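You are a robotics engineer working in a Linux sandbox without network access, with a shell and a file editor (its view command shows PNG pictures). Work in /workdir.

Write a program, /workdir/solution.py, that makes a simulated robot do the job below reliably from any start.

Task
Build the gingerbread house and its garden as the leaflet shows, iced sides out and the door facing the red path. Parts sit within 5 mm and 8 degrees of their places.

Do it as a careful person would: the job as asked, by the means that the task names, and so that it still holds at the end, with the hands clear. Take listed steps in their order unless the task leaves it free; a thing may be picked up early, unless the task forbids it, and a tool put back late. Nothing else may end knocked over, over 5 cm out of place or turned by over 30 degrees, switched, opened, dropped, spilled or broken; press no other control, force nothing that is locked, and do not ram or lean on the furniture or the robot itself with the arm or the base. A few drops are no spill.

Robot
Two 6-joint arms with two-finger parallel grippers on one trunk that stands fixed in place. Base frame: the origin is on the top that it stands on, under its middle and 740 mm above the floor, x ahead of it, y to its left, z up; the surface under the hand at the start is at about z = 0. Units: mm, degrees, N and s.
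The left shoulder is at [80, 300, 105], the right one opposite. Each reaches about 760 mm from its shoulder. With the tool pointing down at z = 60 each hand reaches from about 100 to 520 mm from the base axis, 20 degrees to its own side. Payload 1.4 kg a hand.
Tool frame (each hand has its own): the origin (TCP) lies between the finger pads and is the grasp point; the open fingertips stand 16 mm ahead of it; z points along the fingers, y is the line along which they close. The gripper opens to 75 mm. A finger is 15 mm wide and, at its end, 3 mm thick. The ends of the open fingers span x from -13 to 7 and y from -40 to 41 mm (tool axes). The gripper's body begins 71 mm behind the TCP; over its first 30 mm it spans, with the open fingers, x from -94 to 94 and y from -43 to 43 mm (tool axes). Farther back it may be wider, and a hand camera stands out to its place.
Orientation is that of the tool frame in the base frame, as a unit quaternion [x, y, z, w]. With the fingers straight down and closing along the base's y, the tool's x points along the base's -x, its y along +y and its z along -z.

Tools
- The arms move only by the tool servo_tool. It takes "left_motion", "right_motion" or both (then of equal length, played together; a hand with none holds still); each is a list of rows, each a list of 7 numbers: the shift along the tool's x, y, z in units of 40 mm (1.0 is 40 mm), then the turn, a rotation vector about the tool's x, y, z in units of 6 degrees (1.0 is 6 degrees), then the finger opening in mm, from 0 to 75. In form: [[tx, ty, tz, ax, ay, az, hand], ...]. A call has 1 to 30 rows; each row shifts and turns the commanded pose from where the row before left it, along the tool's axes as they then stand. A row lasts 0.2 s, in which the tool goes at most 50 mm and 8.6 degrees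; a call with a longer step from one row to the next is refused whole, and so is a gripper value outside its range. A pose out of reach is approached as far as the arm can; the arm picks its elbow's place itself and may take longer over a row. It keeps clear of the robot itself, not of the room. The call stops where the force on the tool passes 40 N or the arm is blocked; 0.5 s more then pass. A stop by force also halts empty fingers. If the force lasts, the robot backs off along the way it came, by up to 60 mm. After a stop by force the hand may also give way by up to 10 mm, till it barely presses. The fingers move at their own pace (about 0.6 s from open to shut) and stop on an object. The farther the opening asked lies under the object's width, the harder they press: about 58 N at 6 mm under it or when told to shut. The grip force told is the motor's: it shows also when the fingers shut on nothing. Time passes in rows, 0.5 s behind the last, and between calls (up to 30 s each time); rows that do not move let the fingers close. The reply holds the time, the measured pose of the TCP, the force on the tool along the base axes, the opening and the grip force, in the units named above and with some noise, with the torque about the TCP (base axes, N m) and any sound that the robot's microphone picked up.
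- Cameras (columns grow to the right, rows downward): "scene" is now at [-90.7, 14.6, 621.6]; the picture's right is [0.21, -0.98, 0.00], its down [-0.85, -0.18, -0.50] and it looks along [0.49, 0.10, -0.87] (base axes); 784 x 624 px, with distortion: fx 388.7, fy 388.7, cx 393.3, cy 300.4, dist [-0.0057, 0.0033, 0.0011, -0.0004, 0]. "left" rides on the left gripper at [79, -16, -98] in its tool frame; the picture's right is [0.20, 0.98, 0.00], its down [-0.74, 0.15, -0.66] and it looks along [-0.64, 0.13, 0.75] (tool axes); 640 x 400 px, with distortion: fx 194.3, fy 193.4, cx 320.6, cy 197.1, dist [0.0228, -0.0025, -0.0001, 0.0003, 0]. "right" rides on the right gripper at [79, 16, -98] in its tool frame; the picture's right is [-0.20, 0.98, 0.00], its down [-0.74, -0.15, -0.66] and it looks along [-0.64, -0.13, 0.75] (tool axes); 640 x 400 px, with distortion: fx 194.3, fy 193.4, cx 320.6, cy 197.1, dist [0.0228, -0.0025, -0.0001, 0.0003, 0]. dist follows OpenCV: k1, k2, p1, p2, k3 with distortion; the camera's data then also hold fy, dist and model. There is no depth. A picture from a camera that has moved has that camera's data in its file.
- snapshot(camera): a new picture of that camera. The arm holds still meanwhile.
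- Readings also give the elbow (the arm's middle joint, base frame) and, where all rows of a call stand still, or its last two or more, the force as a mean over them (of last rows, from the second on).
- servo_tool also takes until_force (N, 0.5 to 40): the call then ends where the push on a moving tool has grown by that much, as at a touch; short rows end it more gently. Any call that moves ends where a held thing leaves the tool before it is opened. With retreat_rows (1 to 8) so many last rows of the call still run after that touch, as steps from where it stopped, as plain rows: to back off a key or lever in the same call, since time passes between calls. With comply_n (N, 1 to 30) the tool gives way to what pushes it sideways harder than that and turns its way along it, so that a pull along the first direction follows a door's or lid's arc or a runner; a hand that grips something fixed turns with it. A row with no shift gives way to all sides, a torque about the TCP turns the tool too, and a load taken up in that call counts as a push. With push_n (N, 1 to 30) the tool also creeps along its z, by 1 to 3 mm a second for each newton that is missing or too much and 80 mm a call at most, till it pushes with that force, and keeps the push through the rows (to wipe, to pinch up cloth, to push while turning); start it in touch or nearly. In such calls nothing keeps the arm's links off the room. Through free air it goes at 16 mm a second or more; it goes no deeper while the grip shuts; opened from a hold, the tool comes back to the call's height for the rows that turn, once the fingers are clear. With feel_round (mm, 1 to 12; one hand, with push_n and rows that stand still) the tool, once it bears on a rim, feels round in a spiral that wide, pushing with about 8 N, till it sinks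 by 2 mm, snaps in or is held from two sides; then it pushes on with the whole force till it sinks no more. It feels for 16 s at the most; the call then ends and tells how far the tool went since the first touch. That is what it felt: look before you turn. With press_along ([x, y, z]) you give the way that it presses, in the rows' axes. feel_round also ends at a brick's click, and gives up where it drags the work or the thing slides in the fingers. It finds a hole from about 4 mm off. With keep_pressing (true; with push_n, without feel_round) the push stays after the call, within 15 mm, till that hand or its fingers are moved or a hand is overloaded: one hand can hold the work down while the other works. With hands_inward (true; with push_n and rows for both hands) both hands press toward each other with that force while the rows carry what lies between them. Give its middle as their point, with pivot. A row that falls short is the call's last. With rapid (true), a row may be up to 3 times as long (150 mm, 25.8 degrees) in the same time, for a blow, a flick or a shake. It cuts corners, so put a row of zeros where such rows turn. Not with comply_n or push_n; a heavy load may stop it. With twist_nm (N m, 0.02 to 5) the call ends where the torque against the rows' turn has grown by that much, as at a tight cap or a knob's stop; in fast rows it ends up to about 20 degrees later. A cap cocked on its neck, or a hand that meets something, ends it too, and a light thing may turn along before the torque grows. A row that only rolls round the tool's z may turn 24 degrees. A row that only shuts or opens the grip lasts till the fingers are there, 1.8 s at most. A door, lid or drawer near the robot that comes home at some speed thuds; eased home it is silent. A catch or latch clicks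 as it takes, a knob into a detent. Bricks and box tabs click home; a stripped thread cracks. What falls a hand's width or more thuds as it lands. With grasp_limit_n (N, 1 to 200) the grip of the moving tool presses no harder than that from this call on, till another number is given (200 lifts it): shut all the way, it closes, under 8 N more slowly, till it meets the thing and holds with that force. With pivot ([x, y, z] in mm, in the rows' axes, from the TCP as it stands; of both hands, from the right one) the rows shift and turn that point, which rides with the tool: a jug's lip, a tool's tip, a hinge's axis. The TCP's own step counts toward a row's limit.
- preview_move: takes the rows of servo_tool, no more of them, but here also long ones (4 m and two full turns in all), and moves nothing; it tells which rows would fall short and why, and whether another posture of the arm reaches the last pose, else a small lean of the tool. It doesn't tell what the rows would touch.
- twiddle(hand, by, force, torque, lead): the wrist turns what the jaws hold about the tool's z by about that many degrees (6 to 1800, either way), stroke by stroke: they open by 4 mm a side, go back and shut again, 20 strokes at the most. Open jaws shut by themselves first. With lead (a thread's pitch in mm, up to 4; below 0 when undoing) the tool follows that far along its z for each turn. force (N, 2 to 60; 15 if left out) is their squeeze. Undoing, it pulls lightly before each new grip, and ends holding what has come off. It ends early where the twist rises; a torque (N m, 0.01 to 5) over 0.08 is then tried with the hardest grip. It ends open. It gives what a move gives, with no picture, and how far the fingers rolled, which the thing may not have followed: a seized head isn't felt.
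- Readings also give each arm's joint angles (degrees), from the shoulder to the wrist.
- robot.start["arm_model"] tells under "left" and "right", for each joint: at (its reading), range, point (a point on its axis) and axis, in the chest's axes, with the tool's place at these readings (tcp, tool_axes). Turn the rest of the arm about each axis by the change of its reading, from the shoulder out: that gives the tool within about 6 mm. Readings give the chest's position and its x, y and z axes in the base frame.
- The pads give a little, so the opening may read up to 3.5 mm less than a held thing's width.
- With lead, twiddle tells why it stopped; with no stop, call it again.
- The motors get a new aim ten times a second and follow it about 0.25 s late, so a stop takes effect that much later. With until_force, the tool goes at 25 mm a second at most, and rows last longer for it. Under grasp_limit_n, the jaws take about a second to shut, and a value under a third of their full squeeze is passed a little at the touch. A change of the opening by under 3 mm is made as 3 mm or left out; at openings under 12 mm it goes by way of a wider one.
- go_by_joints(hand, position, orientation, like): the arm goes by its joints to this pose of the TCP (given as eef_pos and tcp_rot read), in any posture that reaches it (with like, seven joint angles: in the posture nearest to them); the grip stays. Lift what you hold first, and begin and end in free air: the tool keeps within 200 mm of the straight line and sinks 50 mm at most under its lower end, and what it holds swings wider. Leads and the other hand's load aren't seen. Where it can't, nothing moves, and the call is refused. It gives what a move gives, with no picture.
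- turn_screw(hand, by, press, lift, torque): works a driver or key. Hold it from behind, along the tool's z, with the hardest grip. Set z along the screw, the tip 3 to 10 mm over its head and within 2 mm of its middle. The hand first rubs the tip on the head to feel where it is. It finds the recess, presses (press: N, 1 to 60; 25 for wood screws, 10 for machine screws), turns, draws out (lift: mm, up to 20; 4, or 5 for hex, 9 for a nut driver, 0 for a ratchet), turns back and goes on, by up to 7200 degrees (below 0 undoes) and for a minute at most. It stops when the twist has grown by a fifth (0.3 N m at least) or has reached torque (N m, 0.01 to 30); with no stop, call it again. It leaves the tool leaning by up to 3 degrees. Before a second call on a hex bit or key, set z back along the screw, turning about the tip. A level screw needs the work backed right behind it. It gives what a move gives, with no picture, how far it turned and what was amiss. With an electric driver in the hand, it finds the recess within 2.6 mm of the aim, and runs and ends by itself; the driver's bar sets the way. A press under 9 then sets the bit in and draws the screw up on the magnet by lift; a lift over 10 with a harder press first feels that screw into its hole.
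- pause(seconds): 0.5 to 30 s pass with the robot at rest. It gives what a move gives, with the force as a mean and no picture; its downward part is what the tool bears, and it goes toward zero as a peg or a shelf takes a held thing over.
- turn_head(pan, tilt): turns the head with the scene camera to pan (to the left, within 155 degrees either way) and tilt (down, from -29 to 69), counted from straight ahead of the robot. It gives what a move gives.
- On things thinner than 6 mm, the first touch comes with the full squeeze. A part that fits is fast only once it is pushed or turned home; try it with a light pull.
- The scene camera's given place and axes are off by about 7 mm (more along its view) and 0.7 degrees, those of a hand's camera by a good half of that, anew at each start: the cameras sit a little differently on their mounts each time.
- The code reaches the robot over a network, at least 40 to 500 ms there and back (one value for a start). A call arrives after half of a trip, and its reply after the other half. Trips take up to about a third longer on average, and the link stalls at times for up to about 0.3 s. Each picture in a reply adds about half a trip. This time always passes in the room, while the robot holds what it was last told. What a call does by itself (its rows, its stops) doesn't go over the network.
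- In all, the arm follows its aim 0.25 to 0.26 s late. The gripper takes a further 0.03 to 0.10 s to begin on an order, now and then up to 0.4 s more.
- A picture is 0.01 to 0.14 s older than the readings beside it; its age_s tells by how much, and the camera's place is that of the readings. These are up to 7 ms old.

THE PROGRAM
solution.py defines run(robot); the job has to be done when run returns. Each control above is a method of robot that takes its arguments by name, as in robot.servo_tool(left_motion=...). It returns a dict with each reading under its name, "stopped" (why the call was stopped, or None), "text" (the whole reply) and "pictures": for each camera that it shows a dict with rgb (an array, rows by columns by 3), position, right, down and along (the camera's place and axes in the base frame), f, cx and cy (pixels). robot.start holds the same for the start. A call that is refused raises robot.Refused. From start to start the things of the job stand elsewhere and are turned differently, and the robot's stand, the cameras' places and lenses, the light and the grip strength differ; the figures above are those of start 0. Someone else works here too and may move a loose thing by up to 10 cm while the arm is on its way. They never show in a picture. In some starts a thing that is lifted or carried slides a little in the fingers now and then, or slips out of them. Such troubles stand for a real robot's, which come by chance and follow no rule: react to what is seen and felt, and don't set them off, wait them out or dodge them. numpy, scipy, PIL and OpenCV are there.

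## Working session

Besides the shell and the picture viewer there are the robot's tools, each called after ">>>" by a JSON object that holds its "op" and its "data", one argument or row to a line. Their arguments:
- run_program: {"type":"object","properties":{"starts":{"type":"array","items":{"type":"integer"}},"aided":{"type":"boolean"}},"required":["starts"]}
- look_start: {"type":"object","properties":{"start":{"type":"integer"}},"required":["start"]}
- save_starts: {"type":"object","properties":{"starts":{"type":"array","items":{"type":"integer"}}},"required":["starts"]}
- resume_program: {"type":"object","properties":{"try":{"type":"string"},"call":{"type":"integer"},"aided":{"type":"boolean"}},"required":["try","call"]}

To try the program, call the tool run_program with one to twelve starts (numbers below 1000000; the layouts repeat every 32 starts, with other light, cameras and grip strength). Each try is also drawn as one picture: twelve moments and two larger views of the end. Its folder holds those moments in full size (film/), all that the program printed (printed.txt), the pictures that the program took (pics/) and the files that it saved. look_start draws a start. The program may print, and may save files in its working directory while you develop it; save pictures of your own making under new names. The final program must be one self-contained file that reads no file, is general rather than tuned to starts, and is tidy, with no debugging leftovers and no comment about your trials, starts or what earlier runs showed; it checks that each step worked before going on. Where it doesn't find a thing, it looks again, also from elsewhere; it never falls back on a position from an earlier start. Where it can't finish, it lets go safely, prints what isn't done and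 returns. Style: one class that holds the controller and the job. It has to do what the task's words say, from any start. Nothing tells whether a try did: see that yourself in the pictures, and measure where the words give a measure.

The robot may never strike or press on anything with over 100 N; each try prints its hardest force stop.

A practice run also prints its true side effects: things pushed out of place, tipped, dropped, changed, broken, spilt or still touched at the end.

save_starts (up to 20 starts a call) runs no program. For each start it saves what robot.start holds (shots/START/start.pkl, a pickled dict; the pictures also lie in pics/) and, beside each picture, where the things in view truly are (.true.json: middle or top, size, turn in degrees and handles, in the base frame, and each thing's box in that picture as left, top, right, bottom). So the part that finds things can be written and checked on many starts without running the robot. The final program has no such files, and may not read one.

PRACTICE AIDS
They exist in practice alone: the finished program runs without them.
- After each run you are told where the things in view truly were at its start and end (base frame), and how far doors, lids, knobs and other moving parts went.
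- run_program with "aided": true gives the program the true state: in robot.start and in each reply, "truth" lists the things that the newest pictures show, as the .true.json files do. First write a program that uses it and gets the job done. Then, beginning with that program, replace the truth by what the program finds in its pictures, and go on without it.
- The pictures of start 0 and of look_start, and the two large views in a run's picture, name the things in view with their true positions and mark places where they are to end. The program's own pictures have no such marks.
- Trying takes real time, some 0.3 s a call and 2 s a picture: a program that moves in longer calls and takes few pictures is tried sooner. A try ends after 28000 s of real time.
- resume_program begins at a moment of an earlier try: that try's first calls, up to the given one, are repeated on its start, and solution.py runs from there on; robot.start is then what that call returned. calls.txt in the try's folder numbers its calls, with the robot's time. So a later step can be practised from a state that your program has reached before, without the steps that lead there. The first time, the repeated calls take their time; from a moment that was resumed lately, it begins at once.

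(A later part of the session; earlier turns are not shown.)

```bash
cd /workdir; cat src/1_*.py src/2_*.py
```

```text
"""Builds the gingerbread house and its garden.

Every thing has a shape, and one Kalman filter holds the poses of all things together with the errors of the
arms and cameras. Pictures feed it by fitting the shapes' edges. Units: mm and degrees; twists are in radians.
"""
import itertools
from types import SimpleNamespace as Record

import cv2
import numpy as np
from scipy.sparse.csgraph import dijkstra
from scipy.spatial.distance import cdist
from scipy.spatial.transform import Rotation

UP = np.array([0.0, 0.0, 1.0])
DEGREE = np.pi / 180


# ---------------------------------------------------------------- poses (4 x 4 matrices, or stacks of them)

def spin(axis, degrees):
    angle = np.radians(np.asarray(degrees, float))
    i, j = {"x": (1, 2), "y": (2, 0), "z": (0, 1)}[axis]
    pose = np.zeros(angle.shape + (4, 4)) + np.eye(4)
    pose[..., i, i] = pose[..., j, j] = np.cos(angle)
    pose[..., j, i], pose[..., i, j] = np.sin(angle), -np.sin(angle)
    return pose


def shift(x, y, z):
    offset = np.stack(np.broadcast_arrays(x, y, z), -1)
    pose = np.zeros(offset.shape[:-1] + (4, 4)) + np.eye(4)
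    pose[..., :3, 3] = offset
    return pose


def inverse(pose):
    return np.linalg.inv(pose)


def apply(pose, points):
    return points @ np.swapaxes(pose[..., :3, :3], -1, -2) + pose[..., None, :3, 3]


def from_twist(twist):
    pose = shift(*twist[:3])
    pose[:3, :3] = Rotation.from_rotvec(twist[3:]).as_matrix()
    return pose


def to_twist(pose):
    return np.r_[pose[:3, 3], Rotation.from_matrix(pose[:3, :3]).as_rotvec()]


def adjoint(pose):
    matrix = np.kron(np.eye(2), pose[:3, :3])
    matrix[:3, 3:] = np.cross(pose[:3, 3], pose[:3, :3].T).T
    return matrix


def length(vectors):
    return np.linalg.norm(vectors, axis=-1)


def unit(vectors):
    return vectors / (length(vectors)[..., None] + 1e-12)


def dot(a, b):
    return (a * b).sum(-1)


def spread(mm, degrees):
    """The covariance of a twist with these standard deviations."""
    return np.diag(np.r_[np.broadcast_to(mm, 3), np.broadcast_to(degrees, 3) * DEGREE] ** 2)


def turned(covariance, pose):
    """A twist's covariance in the axes of a frame that has this pose."""
    mapping = adjoint(inverse(pose))
    return mapping @ covariance @ mapping.T


def mismatch(a, b):
    """Distance and angle between two poses."""
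    twist = to_twist(inverse(a) @ b)
    return length(twist[:3]), length(twist[3:]) / DEGREE


def aligned(vector):
    """The least rotation that takes z to the vector."""
    axis = np.cross(UP, vector)
    angle = np.arctan2(length(axis), vector[2])
    return from_twist(np.r_[0, 0, 0, unit(axis + [1e-9, 0, 0]) * angle])


# ---------------------------------------------------------------- the arms

SIDES = {"left": 1, "right": -1}
UPPER_ARM, FOREARM, ELBOW_BEND, WRIST, TOOL_OFFSET, TOOL_LENGTH = 264.0, 252.3, 13.77, 74.0, 44.06, 166.3
JOINT_LOW = np.array([-148.0, -88, 2, -88, -88, -118])
JOINT_HIGH = np.array([148.0, 118, 175, 88, 88, 118])
JOINT_REACH = np.array([7.5, 8, 6.5, 4.5, 3.5, 2.2])  # about how far a degree moves the hand
JOINT_AXES = (2, 1, 1, 1, 0, 2)
CAMERA_MOUNTS = {"left": from_twist(np.r_[78.0, -16.7, -98.1, np.radians([-34.35, -27.97, 74.73])]),
                 "right": from_twist(np.r_[78.0, 16.7, -98.1, np.radians([-29.47, -36.26, 96.87])])}
POINT_DOWN = spin("y", 180)


def link_frames(side, joints):
    """The frames of the six links and of the tool."""
    pan, shoulder, elbow, pitch, yaw, roll = np.moveaxis(joints, -1, 0)
    steps = (shift(60, 300 * side, 105) @ spin("z", pan), shift(20, 0, 0) @ spin("y", shoulder),
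             shift(0, 0, UPPER_ARM) @ spin("y", elbow - ELBOW_BEND),
             shift(0, 0, FOREARM) @ spin("y", pitch + ELBOW_BEND),
             shift(0, 0, WRIST) @ spin("x", yaw), spin("z", roll), shift(TOOL_OFFSET, 0, TOOL_LENGTH))
    return list(itertools.accumulate(steps, np.matmul))


def tool_pose(side, joints):
    return link_frames(side, joints)[-1]


def solve_joints(side, pose):
    """Joint angles for tool poses; out of reach the elbow comes out straighter than it can be."""
    wrist = pose[..., :3, :] @ [-TOOL_OFFSET, 0, -TOOL_LENGTH, 1] - [60, 300 * side, 105]
    pan = np.degrees(np.arctan2(wrist[..., 1], wrist[..., 0]))
    hand = spin("z", -pan) @ pose
    lean = np.degrees(np.arctan2(hand[..., 0, 2], hand[..., 2, 2])) % 360
    yaw = -np.degrees(np.arcsin(np.clip(hand[..., 1, 2], -1, 1)))
    roll = np.degrees(np.arctan2(hand[..., 1, 0], hand[..., 1, 1]))
    out = length(wrist[..., :2]) - 20 - WRIST * np.sin(lean * DEGREE)
    up = wrist[..., 2] - WRIST * np.cos(lean * DEGREE)
    cosine = (out ** 2 + up ** 2 - UPPER_ARM ** 2 - FOREARM ** 2) / (2 * UPPER_ARM * FOREARM)
    bend = np.arccos(np.clip(cosine, -1, 1))
    shoulder = np.degrees(np.arctan2(out, up) - np.arctan2(FOREARM * np.sin(bend), UPPER_ARM + FOREARM * np.cos(bend)))
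    elbow = np.degrees(bend) + ELBOW_BEND
    return np.stack([pan, shoulder, elbow, lean - shoulder - elbow, yaw, roll], -1)


def joint_room(joints):
    """Degrees to the nearest joint limit, counting a nearly straight elbow as one."""
    room = np.minimum(joints - JOINT_LOW, JOINT_HIGH - joints).min(-1)
    return np.minimum(room, joints[..., 2] - ELBOW_BEND - 12)


def joint_twists(side, joints):
    """The twist of the tool in the base frame for one degree of each joint (6 x 6)."""
    frames = link_frames(side, joints)
    axes = np.array([frame[:3, k] for frame, k in zip(frames, JOINT_AXES)]) * DEGREE
    return np.c_[np.cross([frame[:3, 3] for frame in frames[:6]], axes), axes].T


def gravity_torques(side, joints):
    frames = link_frames(side, joints)
    masses = ((1, 1.5, (0, 0, 132)), (2, 1.0, (0, 0, 126)), (3, 0.45, (0, 0, 37)), (4, 0.4, (0, 0, 0)),
              (5, 0.7, (9, 0, 71)))
    torques = np.zeros(6)
    for link, mass, centre in masses:
        for j in range(link + 1):
            lever = (frames[link] @ np.r_[centre, 1])[:3] - frames[j][:3, 3]
            torques[j] -= 0.00981 * mass * np.cross(lever, UP) @ frames[j][:3, JOINT_AXES[j]]
    return torques


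def read_joints(hand, reply):
    """Joint angles from a reply, refined by the more finely given tool position."""
    side, given = SIDES[hand], reply[hand + "_joint angles"]
    joints = np.array([-side * given[0], given[1], given[3], given[4], -side * (given[5] - 90), -side * given[6]])
    position = tool_pose(side, joints)[:3, 3]
    slope = (adjoint(shift(*-position)) @ joint_twists(side, joints))[:3]
    return joints + slope.T @ np.linalg.solve(slope @ slope.T + 4 * np.eye(3), reply[hand + "_eef_pos"] - position)


# Cross-sections of a finger: z, rear x, inner and outer distance from the pad's plane. Its front lies at x = 6.8.
FINGER = np.array([[16, -4.6, 0, 2.5], [4, -15.9, 0, 4.85], [-10.5, -29.9, 1, 7.4], [-30, -47.3, 2.3, 15.4],
                   [-48, -81, 5.6, 23.3], [-66, -94, 5.6, 24.8]])
FINGER_FRONT = 6.8


def finger_balls():
    """Balls (x, y from the pad's plane, z, radius) that fill one finger."""
    balls = []
    for z in (14.7, 11, 6.5, 1, -5.5, -13, -22, -33, -46, -58):
        rear, outer = (np.interp(-z, -FINGER[:, 0], FINGER[:, k]) for k in (1, 3))
        radius = outer / 2
        count = int((FINGER_FRONT - rear - 2 * radius) / max(1.2 * radius, 4.5)) + 2
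        balls += [(x, radius, z, radius) for x in np.linspace(rear + radius, FINGER_FRONT - radius, count)]
    return np.array(balls)


def body_balls(side):
    """Balls (x, y, z, radius) that fill the gripper's housing, its motor and its camera."""
    balls = [(x, y, -78, 7) for x in np.linspace(-87, 4, 9) for y in np.linspace(-36, 36, 7)]
    balls += [(x, y, -65, 7) for x in np.linspace(-87, 4, 9) for y in (-29, 29)]
    balls += [(3, y, -65, 7) for y in np.linspace(-20, 20, 5)]
    balls += [(x, y, -94, 12) for x in (-80, -4) for y in (-24, -8, 8, 24)]
    balls += [(-TOOL_OFFSET, 0, z, 34) for z in (-105, -125, -145, -166)]
    balls += [(x, -16 * side, -114, 14) for x in (5, 25, 45, 65)]
    balls += [(86, -16 * side + y, -107, 19) for y in (-6, 6)]
    return np.array(balls, float)


FINGER_BALLS = finger_balls()
BODY_BALLS = {side: body_balls(side) for side in (1, -1)}
LINK_BALLS = ((1, np.array([[0.0, 0, z, 42] for z in np.linspace(40, 230, 6)] + [[0, 0, UPPER_ARM, 55]])),
              (2, np.array([[x, 0.0, z, 42] for x, z in zip(np.linspace(-45, -5, 6), np.linspace(40, 215, 6))])),
              (3, np.array([[0.0, 0, z, 44] for z in (0, 37, 74)])))
HAND_BOUNDS = np.array([[-15, 0, -10, 50.0], [-44, 0, -70, 66], [-44, 0, -140, 40], [60, 0, -105, 52]])
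POLE_BALLS = np.array([[-0.25 * z, 0, z, 34] for z in range(0, 330, 40)] + [[0, 0, -10, 54]])
BASE_BALLS = np.array([[x, 300 * side + y, -6.0, 12] for side in (1, -1) for x in (35, 55, 75, 88)
                       for y in range(-90, 91, 15)] + [[60, 300 * side, z, 54] for side in (1, -1) for z in (35, 90)])


def hand_balls(side, opening):
    finger = FINGER_BALLS + [0, opening / 2, 0, 0]
    return np.vstack([finger, finger * [1, -1, 1, 1], BODY_BALLS[side]])


def carried(pose, balls):
    centres = apply(pose, balls[:, :3])
    return np.concatenate([centres, np.broadcast_to(balls[:, 3:], centres.shape[:-1] + (1,))], -1)


def link_balls(side, joints):
    frames = link_frames(side, joints)
    return np.concatenate([carried(frames[link], balls) for link, balls in LINK_BALLS], -2)


def fold_gap(side, joints, balls):
    """The least gap between the upper arm and these balls, which ride on the tool."""
    frames = link_frames(side, joints)
    centres = apply(inverse(frames[1]) @ frames[-1], balls[:, :3])
    return (length(centres - np.clip(centres, 0, UPPER_ARM) * UP) - 40 - balls[:, 3]).min(-1)


# ---------------------------------------------------------------- shapes

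# An edge sample shows: only in silhouette; also as a fold; always as a step of colour; as a white line;
# or only in silhouette, on a round face.
OUTLINE, FOLD, MARK, LINE, ROUND = range(5)
EDGE = np.dtype([("point", float, 3), ("along", float, 3), ("face", float, 3), ("flank", float, 3),
                 ("out", float, 3), ("kind", int), ("colour", int), ("step", float)])
# Weights on log red, green and blue whose sum is higher inside a thing of that colour than around it.
CONTRASTS = {"white": (0, 0, 0.6), "black": (-0.25, -0.25, -0.25), "wood": (0.3, 0.3, 0.3), "ginger": (2, -2, 0),
             "green": (-1, 1, 0), "red": (1, -1, 0), "orange": (1.6, -0.9, -0.5), "yellow": (-0.6, 1.5, -0.8),
             "purple": (0, -0.8, 0.8), "pink": (0, -1, 1.2)}
CONTRAST_WEIGHTS = np.array(list(CONTRASTS.values()))
UPRIGHT = spin("x", 90)
CELL, RIM = 0.5, 16.0


def edge_samples(point, along, face, flank, kind, colour, step, out=None):
    edges = np.zeros(len(point), EDGE)
    edges["point"], edges["along"], edges["face"], edges["flank"] = point, along, face, flank
    edges["out"] = unit(edges["face"] + edges["flank"]) if out is None else out
    edges["kind"], edges["colour"], edges["step"] = kind, list(CONTRASTS).index(colour), step
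    return edges


def moved_edges(pose, edges):
    edges = edges.copy()
    edges["point"] = apply(pose, edges["point"])
    for name in ("along", "face", "flank", "out"):
        edges[name] = edges[name] @ pose[:3, :3].T
    return edges


def trace(line, step, closed=True):
    """Points along a flat polyline, with their directions and right-hand normals."""
    line = np.c_[np.asarray(line, float), np.zeros(len(line))]
    points, directions = [], []
    for a, b in zip(line, np.roll(line, -1, 0) if closed else line[1:]):
        count = max(1, round(length(b - a) / step))
        points.append(a + np.outer((np.arange(count) + 0.5) / count, b - a))
        directions.append(np.tile(unit(b - a), (count, 1)))
    return np.vstack(points), np.vstack(directions), np.cross(np.vstack(directions), UP)


def box(x, y, width, height, radius=0):
    signs = np.array([(1, 1), (-1, 1), (-1, -1), (1, -1)])
    centres = [x, y] + signs * [width / 2 - radius, height / 2 - radius]
    if not radius:
        return centres
    return np.vstack([arc(*centre, radius, 90 * k, 90 * k + 90, 5) for k, centre in enumerate(centres)])


def arc(x, y, radius, start=0, end=345, count=24):
    angles = np.radians(np.linspace(start, end, count))
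    return np.c_[x + radius * np.cos(angles), y + radius * np.sin(angles)]


def mirrored(half):
    """The whole outline from its right half, given from the bottom up."""
    half = np.asarray(half, float)
    return np.vstack([half, (half * [-1, 1])[::-1][half[::-1, 0] > 0]])


def distance_field(outline, holes=()):
    corner = outline.min(0) - RIM
    size = np.ceil((outline.max(0) + RIM - corner) / CELL).astype(int)
    mask = np.zeros(size[::-1], np.uint8)
    for value, line in [(1, outline)] + [(0, hole) for hole in holes]:
        cv2.fillPoly(mask, [np.round((line - corner) / CELL * 16).astype(np.int32)], value, shift=4)
    inside, outside = (cv2.distanceTransform(m, cv2.DIST_L2, 5) for m in (mask, 1 - mask))
    return corner, (outside - np.maximum(inside - 1, 0)) * CELL


def prism(outline, low, high, colour, holes=(), bevel=0.0, step=2.0):
    """An outline drawn out along z. With a bevel, the holes' upper rims are chamfered and dark inside."""
    outline, edges = np.asarray(outline, float), []
    for line in [outline] + ([] if bevel else [hole[::-1] for hole in holes]):
        points, along, out = trace(line, step)
        edges += [edge_samples(points + UP * z, along, UP * sign, out, FOLD, colour, step)
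                  for z, sign in ((high, 1), (low, -1))]
        corners = np.c_[line, np.zeros(len(line))]
        after = np.cross(unit(np.roll(corners, -1, 0) - corners), UP)
        before = np.roll(after, 1, 0)
        sharp = np.cross(before, after)[:, 2] > 0.5
        count = max(2, round((high - low) / step))
        edges += [edge_samples(corners[sharp] + UP * z, UP, before[sharp], after[sharp], FOLD, colour, step)
                  for z in np.linspace(low + 1.2, high - 1.2, count)]
    for hole in holes if bevel else ():
        points, along, out = trace(hole[::-1], step)
        slope = unit(out + UP)
        edges += [edge_samples(points + UP * high - out * bevel, along, UP, slope, OUTLINE, colour, step),
                  edge_samples(points + UP * (high - bevel), along, slope, out, MARK, colour, step, out)]
    corner, field = distance_field(outline, holes)
    return [Record(frame=np.eye(4), corner=corner, field=field, span=(low, high))], np.concatenate(edges)


def lathe(profile, colour):
    """A profile of (radius, z), given from the bottom up, turned about z."""
    profile = np.asarray(profile, float)
    points, along, out = trace(profile, 2.0, closed=False)
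    normals = np.cross(unit(np.diff(np.c_[profile, np.zeros(len(profile))], axis=0)), UP)
    rims = np.c_[profile, np.zeros(len(profile))][1:-1]
    kinds = np.where(dot(normals[:-1], normals[1:]) < 0.8, FOLD, ROUND)
    side = edge_samples(points, along, out @ spin("y", 7.5)[:3, :3], out @ spin("y", -7.5)[:3, :3], ROUND, colour, 2.0)
    rings = edge_samples(rims, UP, normals[:-1], normals[1:], kinds, colour, rims[:, 0] * 15 * DEGREE)
    edges = [moved_edges(spin("z", angle) @ UPRIGHT, np.concatenate([side, rings])) for angle in range(0, 360, 15)]
    corner, field = distance_field(mirrored(profile))
    return [Record(frame=np.eye(4), corner=corner, field=field, span=None)], np.concatenate(edges)


def icing(lines, z):
    """White lines on the face at z, which looks away from z = 0."""
    traces = [trace(line, 2.5, closed=False) for line in lines]
    face = UP * np.sign(z)
    return [], np.concatenate([edge_samples(p + UP * z, t, face, face, LINE, "white", 2.5, n) for p, t, n in traces])


def shape(*pieces, frame=np.eye(4)):
    """Joins pieces (solids, edges), all moved by frame."""
    solids = [Record(**{**vars(solid), "frame": solid.frame @ inverse(frame)}) for piece in pieces for solid in piece[0]]
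    edges = moved_edges(frame, np.concatenate([piece[1] for piece in pieces]))
    body = edges["point"][edges["kind"] != LINE]
    hull = body[np.sort(np.unique(np.round(body / 6), axis=0, return_index=True)[1])]
    return Record(solids=solids, edges=edges, hull=hull, low=body.min(0), high=body.max(0))


def surface_distance(form, points):
    """Signed distance of points, given in the shape's frame, from its surface."""
    nearest = np.full(points.shape[:-1], np.inf)
    for solid in form.solids:
        local = apply(solid.frame, points)
        flat = local[..., :2] if solid.span else np.stack([length(local[..., :2]), local[..., 2]], -1)
        cells = (flat - solid.corner) / CELL
        inner = np.clip(cells, 0, np.array(solid.field.shape[::-1]) - 1)
        index = (inner + 0.5).astype(int)
        distance = solid.field[index[..., 1], index[..., 0]] + length(cells - inner) * CELL
        if solid.span:
            beyond = np.maximum(solid.span[0] - local[..., 2], local[..., 2] - solid.span[1])
            distance = np.where((distance > 0) & (beyond > 0), np.hypot(distance, beyond), np.maximum(distance, beyond))
        nearest = np.minimum(nearest, distance)
    return nearest


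def blocks_sight(form, eye, points, depth):
    """Which points the shape hides from the eye (all in its frame); the sight line has to run that deep in it."""
    rays = eye - points
    reach = length(rays)
    rays = rays / reach[:, None] + 1e-9
    ends = (np.stack([form.low - 1, form.high + 1])[:, None] - points) / rays
    enter, leave = np.maximum(ends.min(0).max(1), 1.8), np.minimum(ends.max(0).min(1), reach)
    crossing = np.flatnonzero(enter < leave)
    hidden = np.zeros(len(points), bool)
    if len(crossing):
        ranges = np.linspace(enter[crossing], leave[crossing], 14)
        hidden[crossing] = surface_distance(form, points[crossing] + ranges[..., None] * rays[crossing]).min(0) < -depth
    return hidden


def window(x, z, size):
    h = size / 2
    return [[(x + k, z - h), (x + k, z + h)] for k in (-h, 0, h)] + [[(x - h, z + k), (x + h, z + k)] for k in (-h, 0, h)]


def plate(half, colour, lines=(), both_sides=True):
    """A biscuit standing in the x-z plane with its shoulders at z = 0; its iced side looks along -y."""
    iced = [icing(lines, z) for z in ((3.3, -3.3) if both_sides else (3.3,)) if len(lines)]
    return shape(prism(mirrored(half), -3, 3, colour), *iced, frame=UPRIGHT)


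def jaw_shape(opening):
    """The edges of both fingers' front halves, in the tool frame."""
    z, rear, inner, outer = FINGER[:5].T
    front = np.full(5, FINGER_FRONT)
    corners = [np.c_[x, y + opening / 2, z] for x, y in ((rear, inner), (front, inner), (front, outer), (rear, outer))]
    edges = []
    for k in range(4):
        ring = [corner[k:k + 2] for corner in corners]
        normals = [unit(np.cross(b[0] - a[0], a[0] - a[1])) for a, b in zip(ring, ring[1:] + ring[:1])]
        for j in range(3):
            points = np.linspace(*ring[j], 11)[1:-1]
            edges.append(edge_samples(points, unit(points[1] - points[0]), normals[j - 1], normals[j], OUTLINE, "black", 2))
    tip = np.linspace(corners[1][0], corners[2][0], 5)[1:-1]
    edges = np.concatenate(edges + [edge_samples(tip, (0, 1, 0), UP, (1, 0, 0), FOLD, "black", 2)])
    return shape(([], edges), ([], moved_edges(np.diag([1.0, -1, 1, 1]), edges)))


TAB, PEG = 11.0, 11.0
BOARD_TOP, TRAY_TOP = 18.0, 16.0
RIDGE, PEG_FROM_RIDGE = 115.0, 47.0
GABLE_X, WALL_X, WALL_Y, FRONT_X = (88.9, -30.0), 29.45, 51.7, -88.9
TREE_X, TREE_Y, FENCE_Y = -50.7, 106.5, 52.4
LOLLIPOP_HOLES = {"orange": (76.5, 108.0), "red": (21.7, 108.1)}
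GUMDROP_HOLES = {"green": (84.0, -110.1), "purple": (44.1, -110.1), "yellow": (4.2, -110.1)}
BALL, LOLLIPOP_TIP, GUMDROP_HALF = 12.2, 56.0, 14.0


def board_shape():
    slots = [box(x, 0, 7.6, 72) for x in GABLE_X] + [box(FRONT_X, 0, 7.6, 22)]
    for s in (1, -1):
        slots += [box(WALL_X, s * WALL_Y, 62, 7.6), box(TREE_X, s * TREE_Y, 7.6, 26), box(FRONT_X, s * FENCE_Y, 7.6, 36)]
    slots += [arc(x, y, 3.6, 0, 330, 12) for x, y in LOLLIPOP_HOLES.values()]
    slots += [arc(x, y, 9.5) for x, y in GUMDROP_HOLES.values()]
    solids, edges = prism(box(0, 0, 211, 275, 15), -BOARD_TOP, 0, "white", slots, bevel=1.0, step=2.5)
    rim = np.maximum(np.abs(edges["point"][:, 0]) - 100, np.abs(edges["point"][:, 1]) - 130) > 0
    edges["kind"][rim], edges["step"][rim] = OUTLINE, 0.8
    stripes = [trace(box(x, 0, 9, 18), 3) for x in (-46, -60, -74)]
    path = np.concatenate([edge_samples(p, t, UP, UP, MARK, "red", 3, n) for p, t, n in stripes])
    return shape((solids, edges), ([], path))


def gable_shape(windows, door):
    peg = [(8.3, 0), (8.3, 7), (6, PEG), (-6, PEG), (-8.3, 7), (-8.3, 0)]
    peg = [(0.7071 * (PEG_FROM_RIDGE + a + b), RIDGE - 0.7071 * (PEG_FROM_RIDGE + a - b)) for a, b in peg]
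    half = [(35, -TAB), (35, 0), (55, 0), (55, RIDGE - 55), *peg, (0, RIDGE)]
    eaves = [(x - 9.3 * k, z + 9.3 * k) for k in range(5) for x, z in ((46.3, 59.0), (41.6, 59.8))] + [(0, 105)]
    lines = [line for spot in windows for line in window(*spot)] + [mirrored(eaves)]
    if door:
        lines.append([(15.5, 3), *arc(0, 28.3, 15.5, 0, 180, 7), (-15.5, 3)])
    return plate(half, "ginger", lines, both_sides=False)


def roof_shape():
    """Lies in the x-y plane with its long side along y, and its knob's foot at the origin."""
    y = np.linspace(-72, 72, 61)
    waves = [np.c_[s * (x + 2.9 * np.cos(y * 2 * np.pi / 19.3)), y] for x in (18.8, 36) for s in (1, -1)]
    return shape(prism(box(0, 0, 94, 158, 5), -6, 0, "ginger", [box(0, s * 59.5, 18, 9) for s in (1, -1)], step=3),
                 lathe([(0, -1), (11, -1), (11, 17.5), (10.2, 18.6), (0, 18.6)], "pink"), icing(waves, 0.3))


def lollipop_shape(colour):
    """Stands along z, with the middle of its ball at the origin."""
    return shape(lathe(arc(0, 0, BALL, -90, 90, 13).clip([0, -99]), colour),
                 lathe([(0, -LOLLIPOP_TIP), (3.1, -LOLLIPOP_TIP), (3.1, -BALL), (0, -BALL)], "white"))


def gumdrop_shape(colour):
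    return shape(lathe([(0, -14), (7.6, -14), (8.5, -13), (8.5, 5), (8.0, 9), (6.6, 12.2), (4.5, 13.6), (0, 14)], colour))


def boughs(*spots):
    return [[(x - 4.5, z + 1.3), (x, z - 1.3), (x + 4.5, z + 1.3)] for x, z in spots]


SHAPES = {
    "board": board_shape(),
    "tray": shape(prism(box(0, 0, 300, 256, 10), -TRAY_TOP, 0, "wood", step=8)),
    "wall": plate([(30, -TAB), (30, 0), (55.5, 0), (55.5, 59)], "ginger",
                  window(25.2, 28.9, 23) + window(-25.2, 28.9, 23) + [[(5.3 * k, 8.2 - 3.4 * (k % 2)) for k in range(-9, 10)]],
                  both_sides=False),
    "back gable": gable_shape([(0, 38.6, 32)], door=False),
    "front gable": gable_shape([(0, 71, 17.4), (34.3, 30.8, 17.4), (-34.3, 30.8, 17.4)], door=True),
    "lower tree": plate([(12, -TAB), (12, 0), (28, 0), (28, 5), (19, 21.6), (22.3, 21.6), (13.3, 42), (16.3, 42),
                         (11, 58.3), (5.7, 58.3), (4.1, 54.5), (4.1, 30)], "green", boughs((12, 27.5), (-12, 27.5))),
    "upper tree": plate([(4.1, 30.8), (4.1, 3), (6, 0), (28, 0), (28, 6), (18.6, 22.3), (22.3, 22.3), (13.3, 42.7),
                         (16.5, 42.7), (7.8, 62.3), (10.3, 62.3), (0, 82)], "green",
                        boughs((12, 27.8), (-12, 27.8), (0, 67))),
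    "fence": plate([(17, -TAB), (17, 0), (24, 0), (24, 26), (18, 34.3), (12, 26.5), (6, 34.3), (0, 26.5)], "ginger",
                   [[(x, 4), (x, 28.5)] for x in (-18, -6, 6, 18)] + [[(-22, 14), (22, 14)]]),
    "man": plate([(10, -TAB), (10, 0), (15.5, 0), (15.5, 4), (9.3, 19), (9.3, 24), (17.5, 23.5), (20, 28), (17, 33.5),
                  *arc(0, 44.5, 9.2, -50, 90, 8).clip([0, 0])], "ginger"),
    "roof": roof_shape(),
    "leaflet": shape(prism([(0, 0), (300, 0), (300, 275), (158, 275)], -240, 240, "white", step=30), frame=UPRIGHT),
    "basket": shape(prism(box(0, 0, 280, 360), 0, 85, "white", step=30)),
    "cloths": shape(prism(box(0, 0, 260, 300), 0, 55, "white", step=30)),
    "candy stick": shape(lathe([(0, -75), (4.5, -75), (6, -73), (6, 73), (4.5, 75), (0, 75)], "white")),
    **{colour + " lollipop": lollipop_shape(colour) for colour in LOLLIPOP_HOLES},
    **{colour + " gumdrop": gumdrop_shape(colour) for colour in GUMDROP_HOLES},
}

# What each tray holds, in the tray's frame.
STOCK = {
    "rack": [(form, shift(85, y, 0)) for form, y in (("front gable", 96), ("back gable", 32), ("wall", -32), ("wall", -96))],
    "tray": [("lower tree", shift(112, 96, 0)), ("lower tree", shift(112, 32, 0)), ("upper tree", shift(112, -32, -12)),
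             ("upper tree", shift(112, -96, -12)), ("fence", shift(36, 96, 0)), ("fence", shift(36, 32, 0)),
             ("man", shift(36, -32, 0)), ("purple gumdrop", shift(-40, 32, 14)), ("green gumdrop", shift(-40, -32, 14)),
             ("candy stick", shift(-110, 0, 10) @ UPRIGHT)],
}
# What stands around the work, in the frame of the garden's tray.
SURROUNDINGS = {"leaflet": shift(168, 295, -TRAY_TOP), "basket": shift(40, -440, -TRAY_TOP),
                "cloths": shift(-235, -430, -TRAY_TOP)}


def group(members):
    """One shape from several (shape, pose)."""
    moved = [shape((form.solids, form.edges), frame=pose) for form, pose in members]
    return shape(*((form.solids, form.edges) for form in moved))
```

```bash
cd /workdir; cat src/3_*.py src/4_*.py
```

```text
# ---------------------------------------------------------------- pictures

CHANNEL_MIX = np.array([[0.33, 0.33, 0.33], [1.3, -1.3, 0], [0, 0.5, -0.5]], np.float32)
OUTLINE_BIAS = 0.35  # pixels by which a whole outline may look too wide or too narrow
HAND_LENS = dict(focal=np.full(2, 194.0), centre=np.array([320, 200]), distortion=np.zeros(5), size=np.array([640, 400]))


def make_view(picture, camera):
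    image = cv2.GaussianBlur(np.asarray(picture["rgb"], np.float32), (0, 0), 0.6)
    focal = np.array([picture["f"], picture.get("fy", picture["f"])])
    return Record(camera=camera, image=image, log=np.log(cv2.GaussianBlur(image, (0, 0), 0.6) + 12), maps={},
                  focal=focal, centre=np.array([picture["cx"], picture["cy"]]), size=np.array(image.shape[1::-1]),
                  distortion=np.asarray(picture.get("dist", np.zeros(5)), float))


def halved(view):
    """The view at half its resolution, for things that fill it."""
    if "half" not in view.maps:
        picture = dict(rgb=cv2.resize(view.image, None, fx=0.5, fy=0.5, interpolation=cv2.INTER_AREA), dist=view.distortion,
                       **dict(zip(("f", "fy", "cx", "cy"), np.r_[view.focal, view.centre - 0.5] / 2)))
        view.maps["half"] = make_view(picture, view.camera)
    return view.maps["half"]


def picture_pose(picture):
    pose = shift(*picture["position"])
    pose[:3, :3] = Rotation.from_matrix(np.transpose([picture[k] for k in ("right", "down", "along")])).as_matrix()
    return pose


def project(view, points):
    x, y = np.moveaxis(np.clip(points[..., :2] / np.maximum(points[..., 2:], 1e-3), -2.4, 2.4), -1, 0)
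    k1, k2, p1, p2, k3 = view.distortion
    r = x * x + y * y
    gain = 1 + r * (k1 + r * (k2 + r * k3))
    bent = [x * gain + 2 * p1 * x * y + p2 * (r + 2 * x * x), y * gain + p1 * (r + 2 * y * y) + 2 * p2 * x * y]
    return np.stack(bent, -1) * view.focal + view.centre


def sight_lines(view, pixels):
    matrix = np.array([[view.focal[0], 0, view.centre[0]], [0, view.focal[1], view.centre[1]], [0, 0, 1]])
    flat = cv2.undistortPoints(np.asarray(pixels, float).reshape(-1, 1, 2), matrix, view.distortion).reshape(-1, 2)
    return np.c_[flat, np.ones(len(flat))]


def in_picture(view, points, border=5):
    pixels = project(view, points)
    inside = (pixels > border) & (pixels < view.size - 1 - border)
    return inside.all(-1) & (points[..., 2] > 25)


def sample(image, pixels):
    return cv2.remap(image, pixels.astype(np.float32), None, cv2.INTER_LINEAR, borderMode=cv2.BORDER_REPLICATE)


def linearise(view, pose, edges):
    """Pixels of edge samples, their outward normals, their pixels per mm, and the pixels' slopes by the twist."""
    points = apply(pose, edges["point"])
    pixels = project(view, points)
    slopes = np.stack([project(view, points + 0.1 * axis) - pixels for axis in pose[:3, :3].T], -1) / 0.1
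    along, out = (np.einsum("nij,nj->ni", slopes, edges[name]) for name in ("along", "out"))
    normals = unit(along[:, ::-1] * [1, -1])
    normals *= np.where(dot(normals, out) < 0, -1, 1)[:, None]
    return pixels, normals, length(along), np.concatenate([slopes, np.cross(edges["point"][:, None], slopes)], -1)


def facing_edges(view, pose, edges, most):
    """The edge samples that a camera could see, spread evenly over the picture; silhouettes become OUTLINE."""
    sight = inverse(pose)[:3, 3] - edges["point"]
    scale = view.focal[0] / length(sight)
    sight = unit(sight)
    face, flank, kind = dot(edges["face"], sight), dot(edges["flank"], sight), edges["kind"]
    silhouette = (face > 0) != (flank > 0)
    shows = np.select([kind == MARK, kind == LINE, kind == FOLD],
                      [face > 0.02, face * scale > 0.12, silhouette | (np.minimum(face, flank) * scale > 0.45)], silhouette)
    shows &= in_picture(view, apply(pose, edges["point"]))
    edges, sight, silhouette = edges[shows], sight[shows], silhouette[shows]
    smooth = edges["kind"] == ROUND
    edges["along"][smooth] = unit(np.cross(edges["out"][smooth], sight[smooth]))
    edges["kind"][silhouette | (edges["kind"] == MARK)] = OUTLINE
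    share = np.minimum(linearise(view, pose, edges)[2] * edges["step"] / 2.5, 1)
    share *= min(1, most / (share.sum() + 1))
    return edges[np.diff(np.floor(np.cumsum(share)), prepend=0) > 0]


def gradient(image):
    return np.stack([cv2.Sobel(image, -1, 1, 0), cv2.Sobel(image, -1, 0, 1)], -1) / 8


def response_map(view, key, blur):
    """Two channels per pixel: a colour's unit gradient, the doubled direction of any edge, or white lines."""
    if (key, blur) not in view.maps:
        if blur:
            response = cv2.GaussianBlur(response_map(view, key, 0), (0, 0), blur)
        elif key == "line":
            ridge = cv2.morphologyEx(view.log[..., 2].copy(), cv2.MORPH_TOPHAT, np.ones((7, 7), np.uint8))
            ridge = 1.3 * ridge ** 2 / (ridge ** 2 + 0.1) - 0.15
            response = np.dstack([ridge, ridge])
        elif key == "any":
            gx, gy = np.moveaxis(gradient(view.log @ CHANNEL_MIX.T), -1, 0)
            xx, yy, xy = dot(gx, gx), dot(gy, gy), dot(gx, gy)
            response = np.dstack([xx - yy, 2 * xy]) / (xx + yy + 0.05 ** 2)[..., None]
        else:
            slope = gradient(view.log @ CONTRAST_WEIGHTS[key].astype(np.float32))
            response = slope / np.sqrt(dot(slope, slope) + 0.07 ** 2)[..., None]
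        view.maps[key, blur] = response
    return view.maps[key, blur]


def edge_score(view, edges, normals, pixels, blur):
    """The mean response at the pixels (guesses x samples x 2) for each guess."""
    kind = edges["kind"]
    doubled = np.c_[normals[:, 0] ** 2 - normals[:, 1] ** 2, 2 * normals[:, 0] * normals[:, 1]]
    groups = [("any", kind != LINE, 0.45 * doubled), ("line", kind == LINE, np.full_like(normals, 0.5))]
    groups += [(c, (kind == OUTLINE) & (edges["colour"] == c), -0.7 * normals) for c in np.unique(edges["colour"])]
    score = np.zeros(len(pixels))
    for key, chosen, weights in groups:
        if chosen.any():
            values = sample(response_map(view, key, blur), pixels[:, chosen])
            score += values.reshape(len(pixels), -1) @ weights[chosen].ravel().astype(np.float32)
    return score / len(edges)


def search_edges(view, pose, root, edges, random):
    """A coarse-to-fine random search for the best state; the twist is root @ state, the prior a unit Gaussian."""
    best, elite = np.zeros(6), np.zeros((1, 6))
    blur, first = None, True
    while blur != 0.7:
        pixels, normals, _, slopes = linearise(view, pose @ from_twist(root @ best), edges)
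        slopes = slopes @ root
        _, gains, axes = np.linalg.svd(np.einsum("ni,nij->nj", normals, slopes), full_matrices=False)
        gains /= np.sqrt(len(edges))
        if blur is None:
            blur = next((b for b in (5.6, 2.8, 1.4) if gains[0] > 2.2 * b), 0.7)
        else:
            blur /= 2
        for reach in (2.0, 1.0):
            width = np.minimum(0.5, reach * blur / (gains + 1e-6)) / 2 if not first else np.full(6, 1.2)
            guesses = elite[random.integers(len(elite), size=1500 if first else 500)]
            guesses = np.vstack([elite, guesses + random.normal(size=guesses.shape) * width @ axes])
            moved = (guesses - best) @ slopes.reshape(-1, 6).T + pixels.ravel()
            scores = edge_score(view, edges, normals, moved.reshape(len(guesses), -1, 2), blur)
            elite = guesses[np.argsort(0.004 * dot(guesses, guesses) / (0.3 + blur) - scores)[:12]]
            first = False
        best = elite[0]
    return best


def measure_edges(view, edges, pixels, normals, reach):
    """Offset along its normal and strength (0 to 1) of the likeliest edge near each sample."""
    steps = np.arange(-5.5, 5.6, 0.5)
    lines = pixels[:, None] + steps[:, None] * normals[:, None]
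    profile = np.mean([sample(view.image, lines + k * (normals[:, ::-1] * [1, -1])[:, None]) for k in (-1, 0, 1)], 0)
    profile = profile / (profile[:, 6:-6].mean(1, keepdims=True) + 12)
    slope = profile[:, 4:-2] - profile[:, 2:-4]
    signed = -dot(slope, CONTRAST_WEIGHTS[edges["colour"]][:, None])
    unsigned = length(slope @ CHANNEL_MIX.T)
    outline = np.maximum(signed, 0) + 0.6 * unsigned * np.clip(1.6 + signed / (0.5 * unsigned + 0.02), 0.1, 1)
    ridge = 0.5 * (profile[:, 3:-3] - (profile[:, :-6] + profile[:, 6:]) / 2)[..., 1:].mean(-1)
    kind = edges["kind"][:, None]
    response = np.select([kind == OUTLINE, kind == LINE], [outline, np.maximum(ridge, 0)], 0.6 * unsigned)
    before, here, after = response[:, :-2], response[:, 1:-1], response[:, 2:]
    offsets = steps[4:-4] + 0.25 * np.clip((after - before) / np.maximum(2 * here - before - after, 1e-6), -1, 1)
    strength = here ** 2 / (here ** 2 + 0.05 ** 2) * ((here >= before) & (here > after))
    choice = np.arange(len(edges)), np.argmax(strength * here ** 0.3 * np.exp(-0.5 * (offsets / reach) ** 2), 1)
    return offsets[choice], strength[choice]


def fit_edges(view, pose, root, visible, strains, random):
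    """Fits a shape, seen at about this pose, to the picture; visible(pose) gives the edge samples in sight. The
    shape may be off by about each of the strains (3 x 3)."""
    edges = visible(pose)
    if len(edges) < 12:
        return None
    state = np.r_[search_edges(view, pose, root, edges[::len(edges) // 160 + 1], random), np.zeros(len(strains) + 1)]
    for step, reach in enumerate((2.0, 1.5, 1.2, 1.0, 1.0)):
        now = pose @ from_twist(root @ state[:6])
        if step in (0, 2):
            edges = visible(now)
            if len(edges) < 12:
                return None
        pixels, normals, _, slopes = linearise(view, now, edges)
        slopes = np.einsum("ni,nij->nj", normals, slopes)
        faults = np.c_[OUTLINE_BIAS * (edges["kind"] == OUTLINE), dot(edges["point"] @ strains, slopes[:, :3]).T]
        offsets, strength = measure_edges(view, edges, pixels + normals * (faults @ state[6:, None]), normals, reach)
        share = np.where(edges["kind"] == FOLD, 0.5, 1.0)
        white, change = np.c_[slopes @ root, faults], 0 * state
        for _ in range(3):
            weights = share * strength / (1 + ((offsets - white @ change) / (0.6 * reach)) ** 2) ** 2
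            weights *= min(1, 50 / len(edges)) / 0.4 ** 2
            change = np.linalg.solve(white.T * weights @ white + np.eye(len(state)), white.T @ (weights * offsets) - state)
        state = state + change
    hits = strength * np.exp(-0.5 * ((offsets - white @ change) / 0.7) ** 2)
    shared = slopes.T * weights @ faults
    information = slopes.T * weights @ slopes
    information -= shared @ np.linalg.solve(faults.T * weights @ faults + np.eye(len(strains) + 1), shared.T)
    return Record(twist=root @ state[:6], information=information, edges=edges, hits=hits, faults=state[6:],
                  quality=share @ hits / share.sum(), evidence=share @ (hits - 0.4) - 0.25 * state @ state)


# Log ratios of red to green and of green to blue, in white light.
TINTS = {"yellow": (0.23, 1.15), "orange": (0.56, 0.84), "red": (1.08, 0.04), "pink": (0.43, -0.13),
         "green": (-0.6, 0.56), "purple": (0.56, -0.66), "ginger": (0.48, 0.38), "table": (0.3, 0.54),
         "knot": (0.36, 0.7), "tray": (0.24, 0.34), "white": (0, 0), "cream": (0.14, 0.14)}


def blobs(view, tint):
    """Middles and areas, in pixels, of the patches of that tint."""
    if "tints" not in view.maps:
        ratios = -np.diff(np.log(view.image / view.camera.white + 0.05), axis=-1)
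        view.maps["tints"] = cdist(ratios.reshape(-1, 2) * [1.6, 1], np.array(list(TINTS.values())) * [1.6, 1]).argmin(1)
    mask = (view.maps["tints"] == list(TINTS).index(tint)).reshape(view.image.shape[:2]).astype(np.uint8)
    mask = cv2.morphologyEx(cv2.morphologyEx(mask, cv2.MORPH_OPEN, np.ones((2, 2))), cv2.MORPH_CLOSE, np.ones((5, 5)))
    _, _, stats, middles = cv2.connectedComponentsWithStats(mask)
    return middles[1:], stats[1:, cv2.CC_STAT_AREA]


def behind_balls(eye, points, balls):
    rays = points - eye
    centres = balls[:, :3] - eye
    nearest = np.clip(unit(rays) @ centres.T, 0, length(rays)[:, None] - 1)
    gaps = dot(centres, centres) - 2 * nearest * (unit(rays) @ centres.T) + nearest ** 2
    return (gaps < (balls[:, 3] + 0.6) ** 2).any(1)


# ---------------------------------------------------------------- the parts: how they are held, lie and fit

FLIPS = spin("z", [0, 180])
SPINS = spin("z", np.arange(0, 360, 15))
GRIP_FORCE = 15.0


def grasps(spot, turns, depth, width, pinch, cost=0.0):
    """Tool poses in the part's frame. The pads meet the part at the spot, that far along the tool's z, and bring
    the pinch points (given from the spot) into the middle between them."""
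    return [Record(pose=shift(*spot) @ turn @ flip @ POINT_DOWN @ shift(1, 0, -depth), width=width, cost=cost,
                   pinch=np.add(spot, pinch)) for turn in turns for flip in FLIPS]


def tilts(low, high, step=10):
    return spin("y", np.arange(low, high + 1, step))


def kind(form, holds, turns, rests, tint, patch, mark=(0, 0, 0)):
    """Turns leave the part looking the same. Rests are its poses on a flat top, below the mark, which is the middle
    of a patch (mm2) of that tint."""
    def fits(grasp):
        balls = carried(grasp.pose, hand_balls(1, grasp.width + 3))
        return (surface_distance(SHAPES[form], balls[:, :3]) > balls[:, 3]).all()
    return Record(grasps=list(filter(fits, holds)), turns=turns, rests=rests, tint=tint, patch=patch,
                  mark=np.array(mark, float))


def plate_kind(form, heights, tint, patch, edgewise=()):
    """Is taken by its faces at these heights, or by its edges at some (height, width)."""
    faces, edges = [(10, 0, 0), (-10, 0, 0), (0, 0, 10)], [(0, 0, -6), (0, 0, 6)]
    holds = [grasp for rank, z in enumerate(heights) for grasp in
             grasps((0, 0, z), tilts(-60, 60, 5), 10.5 if form == "upper tree" else 8, 6, faces, rank / 2)]
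    holds += [grasp for z, width in edgewise
              for grasp in grasps((0, 0, z), spin("z", 90) @ tilts(-60, 60, 5), 9, width, edges, 3)]
    middle = 0.55 * SHAPES[form].low[2] + 0.45 * SHAPES[form].high[2]
    rests = shift(0, 0, 3) @ spin("x", [90, -90]) @ shift(0, 0, -middle)
    return kind(form, holds, FLIPS[:1] if "wall" in form or "gable" in form else FLIPS, rests, tint, patch, (0, 0, middle))


def lollipop_kind(colour):
    holds = [grasp for slant in (0, 20, -20, 40, -40, 55, -55)
             for grasp in grasps((0, 0, 0), spin("x", slant) @ tilts(0, 130), 7, 2 * BALL, [(0, 0, 0)], abs(slant) / 20)]
    holds += grasps((0, 0, -32), tilts(50, 130), 13, 6, [(0, 0, -5), (0, 0, 5)], 4)
    return kind(colour + " lollipop", holds, SPINS, [shift(0, 0, BALL) @ spin("y", 80.6)], colour, 480)


def gumdrop_kind(colour):
    axis = [(0, 0, -5), (0, 0, 5)]
    holds = [grasp for z, depth, cost in ((3, 9, 0), (3, 11, 0.3), (5, 11.5, 0.8), (5, 13, 2))
             for grasp in grasps((0, 0, z), tilts(0, 130), depth, 17, axis, cost)]
    holds += grasps((0, 0, 0), [UPRIGHT], 11, 2 * GUMDROP_HALF, [(0, 0, 0)], 3)
    rests = [shift(0, 0, GUMDROP_HALF), shift(0, 0, 8.5) @ spin("y", 90)]
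    return kind(colour + " gumdrop", holds, SPINS, rests, colour, 380)


def roof_kind():
    holds = [grasp for tilt, depth in ((0, 9), (15, 10), (-15, 10), (30, 11), (-30, 11))
             for grasp in grasps((0, 0, 11), SPINS[:12] @ spin("y", tilt), depth, 22, [(0, 0, -6), (0, 0, 6)], abs(tilt) / 30)]
    return kind("roof", holds, FLIPS, [shift(0, 0, 6)], "pink", 560, (0, 0, 10))


def stick_kind():
    holds = grasps((0, 0, 0), tilts(45, 135, 5), 12.5, 12, [(0, 0, -8), (0, 0, 8)])
    turns = np.concatenate([SPINS, spin("x", 180) @ SPINS])
    return kind("candy stick", holds, turns, [shift(0, 0, 6) @ spin("y", 90)], "red", 100)


KINDS = {
    "wall": plate_kind("wall", (44,), "ginger", 6000),
    "back gable": plate_kind("back gable", (90, 76, 62), "ginger", 9000),
    "front gable": plate_kind("front gable", (90, 76, 62), "ginger", 8000),
    "lower tree": plate_kind("lower tree", (32, 44), "green", 2000),
    "upper tree": plate_kind("upper tree", (69,), "green", 2000),
    "fence": plate_kind("fence", (19,), "ginger", 1400, [(17, 48)]),
    "man": plate_kind("man", (30, 42), "ginger", 1400, [(44.5, 18.4), (28, 40)]),
    "roof": roof_kind(),
    "candy stick": stick_kind(),
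    **{colour + " lollipop": lollipop_kind(colour) for colour in LOLLIPOP_HOLES},
    **{colour + " gumdrop": gumdrop_kind(colour) for colour in GUMDROP_HOLES},
}
LOOSE = ["roof", "roof", "red lollipop", "orange lollipop", "yellow gumdrop"]
HOLE_DEPTH = 11.0


def station(parent, pose, depth=0.0, way=UP, aside=(0, 0, 0), **more):
    """A place for a part. It comes out along the way, is free after that depth, and then also moves aside."""
    fields = dict(parent=parent, pose=pose, depth=depth, way=np.asarray(way, float), aside=np.asarray(aside, float),
                  anchors=(), toll=0.0, part=None)
    return Record(**{**fields, **more})


def leaflet_seats(board):
    """The parts' places on the board, in the leaflet's order. Anchors are points on the parts that carry a seat."""
    seats = {}

    def add(name, form, pose, depth=TAB, **more):
        seats[name] = station(board, pose, depth, name=name, form=form, **more)

    for hand, side in SIDES.items():
        add(hand + " wall", "wall", shift(WALL_X, side * WALL_Y, 0) @ spin("z", 90 + 90 * side))
    for name, x, side in zip(("back gable", "front gable"), GABLE_X, (1, -1)):
        add(name, name, shift(x, 0, 0) @ spin("z", 90 * side), aside=(0.6 * side, 0, 0))
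    for colour, (x, y) in LOLLIPOP_HOLES.items():
        add(colour + " lollipop", colour + " lollipop", shift(x, y, LOLLIPOP_TIP - HOLE_DEPTH), HOLE_DEPTH)
    for colour, (x, y) in GUMDROP_HOLES.items():
        add(colour + " gumdrop", colour + " gumdrop", shift(x, y, GUMDROP_HALF - HOLE_DEPTH), HOLE_DEPTH)
    gables = [seats["back gable"], seats["front gable"]]
    for hand, side in SIDES.items():
        slope = shift(WALL_X, 0, RIDGE) @ spin("x", -45 * side)
        add(hand + " roof panel", "roof", slope @ shift(0, side * PEG_FROM_RIDGE, 6) @ spin("z", 90), PEG,
            way=slope[:3, 2], anchors=[(gable, (0, 0, 0.75 * RIDGE)) for gable in gables])
    add("candy stick", "candy stick", shift(WALL_X, 0, RIDGE + 8.5) @ spin("y", 90), 0,
        anchors=[(seats[hand + " roof panel"], (0, 0, 0)) for hand in SIDES])
    for hand, side in SIDES.items():
        add(hand + " lower tree half", "lower tree", shift(TREE_X, side * TREE_Y, 0) @ spin("z", 90))
    for hand, side in SIDES.items():
        add(hand + " upper tree half", "upper tree", shift(TREE_X, side * TREE_Y, 0), 58,
            anchors=[(seats[hand + " lower tree half"], (0, 0, 45))])
    for hand, side in SIDES.items():
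        add(hand + " fence", "fence", shift(FRONT_X, side * FENCE_Y, 0) @ spin("z", 90))
    add("gingerbread man", "man", shift(FRONT_X, 0, 0) @ spin("z", 90))
    return list(seats.values())


# Whose empty seats a part may stand in while it is taken anew; by default those of its own form.
LODGINGS = {"wall": ("wall", "back gable", "front gable"), "back gable": ("front gable",)}
```

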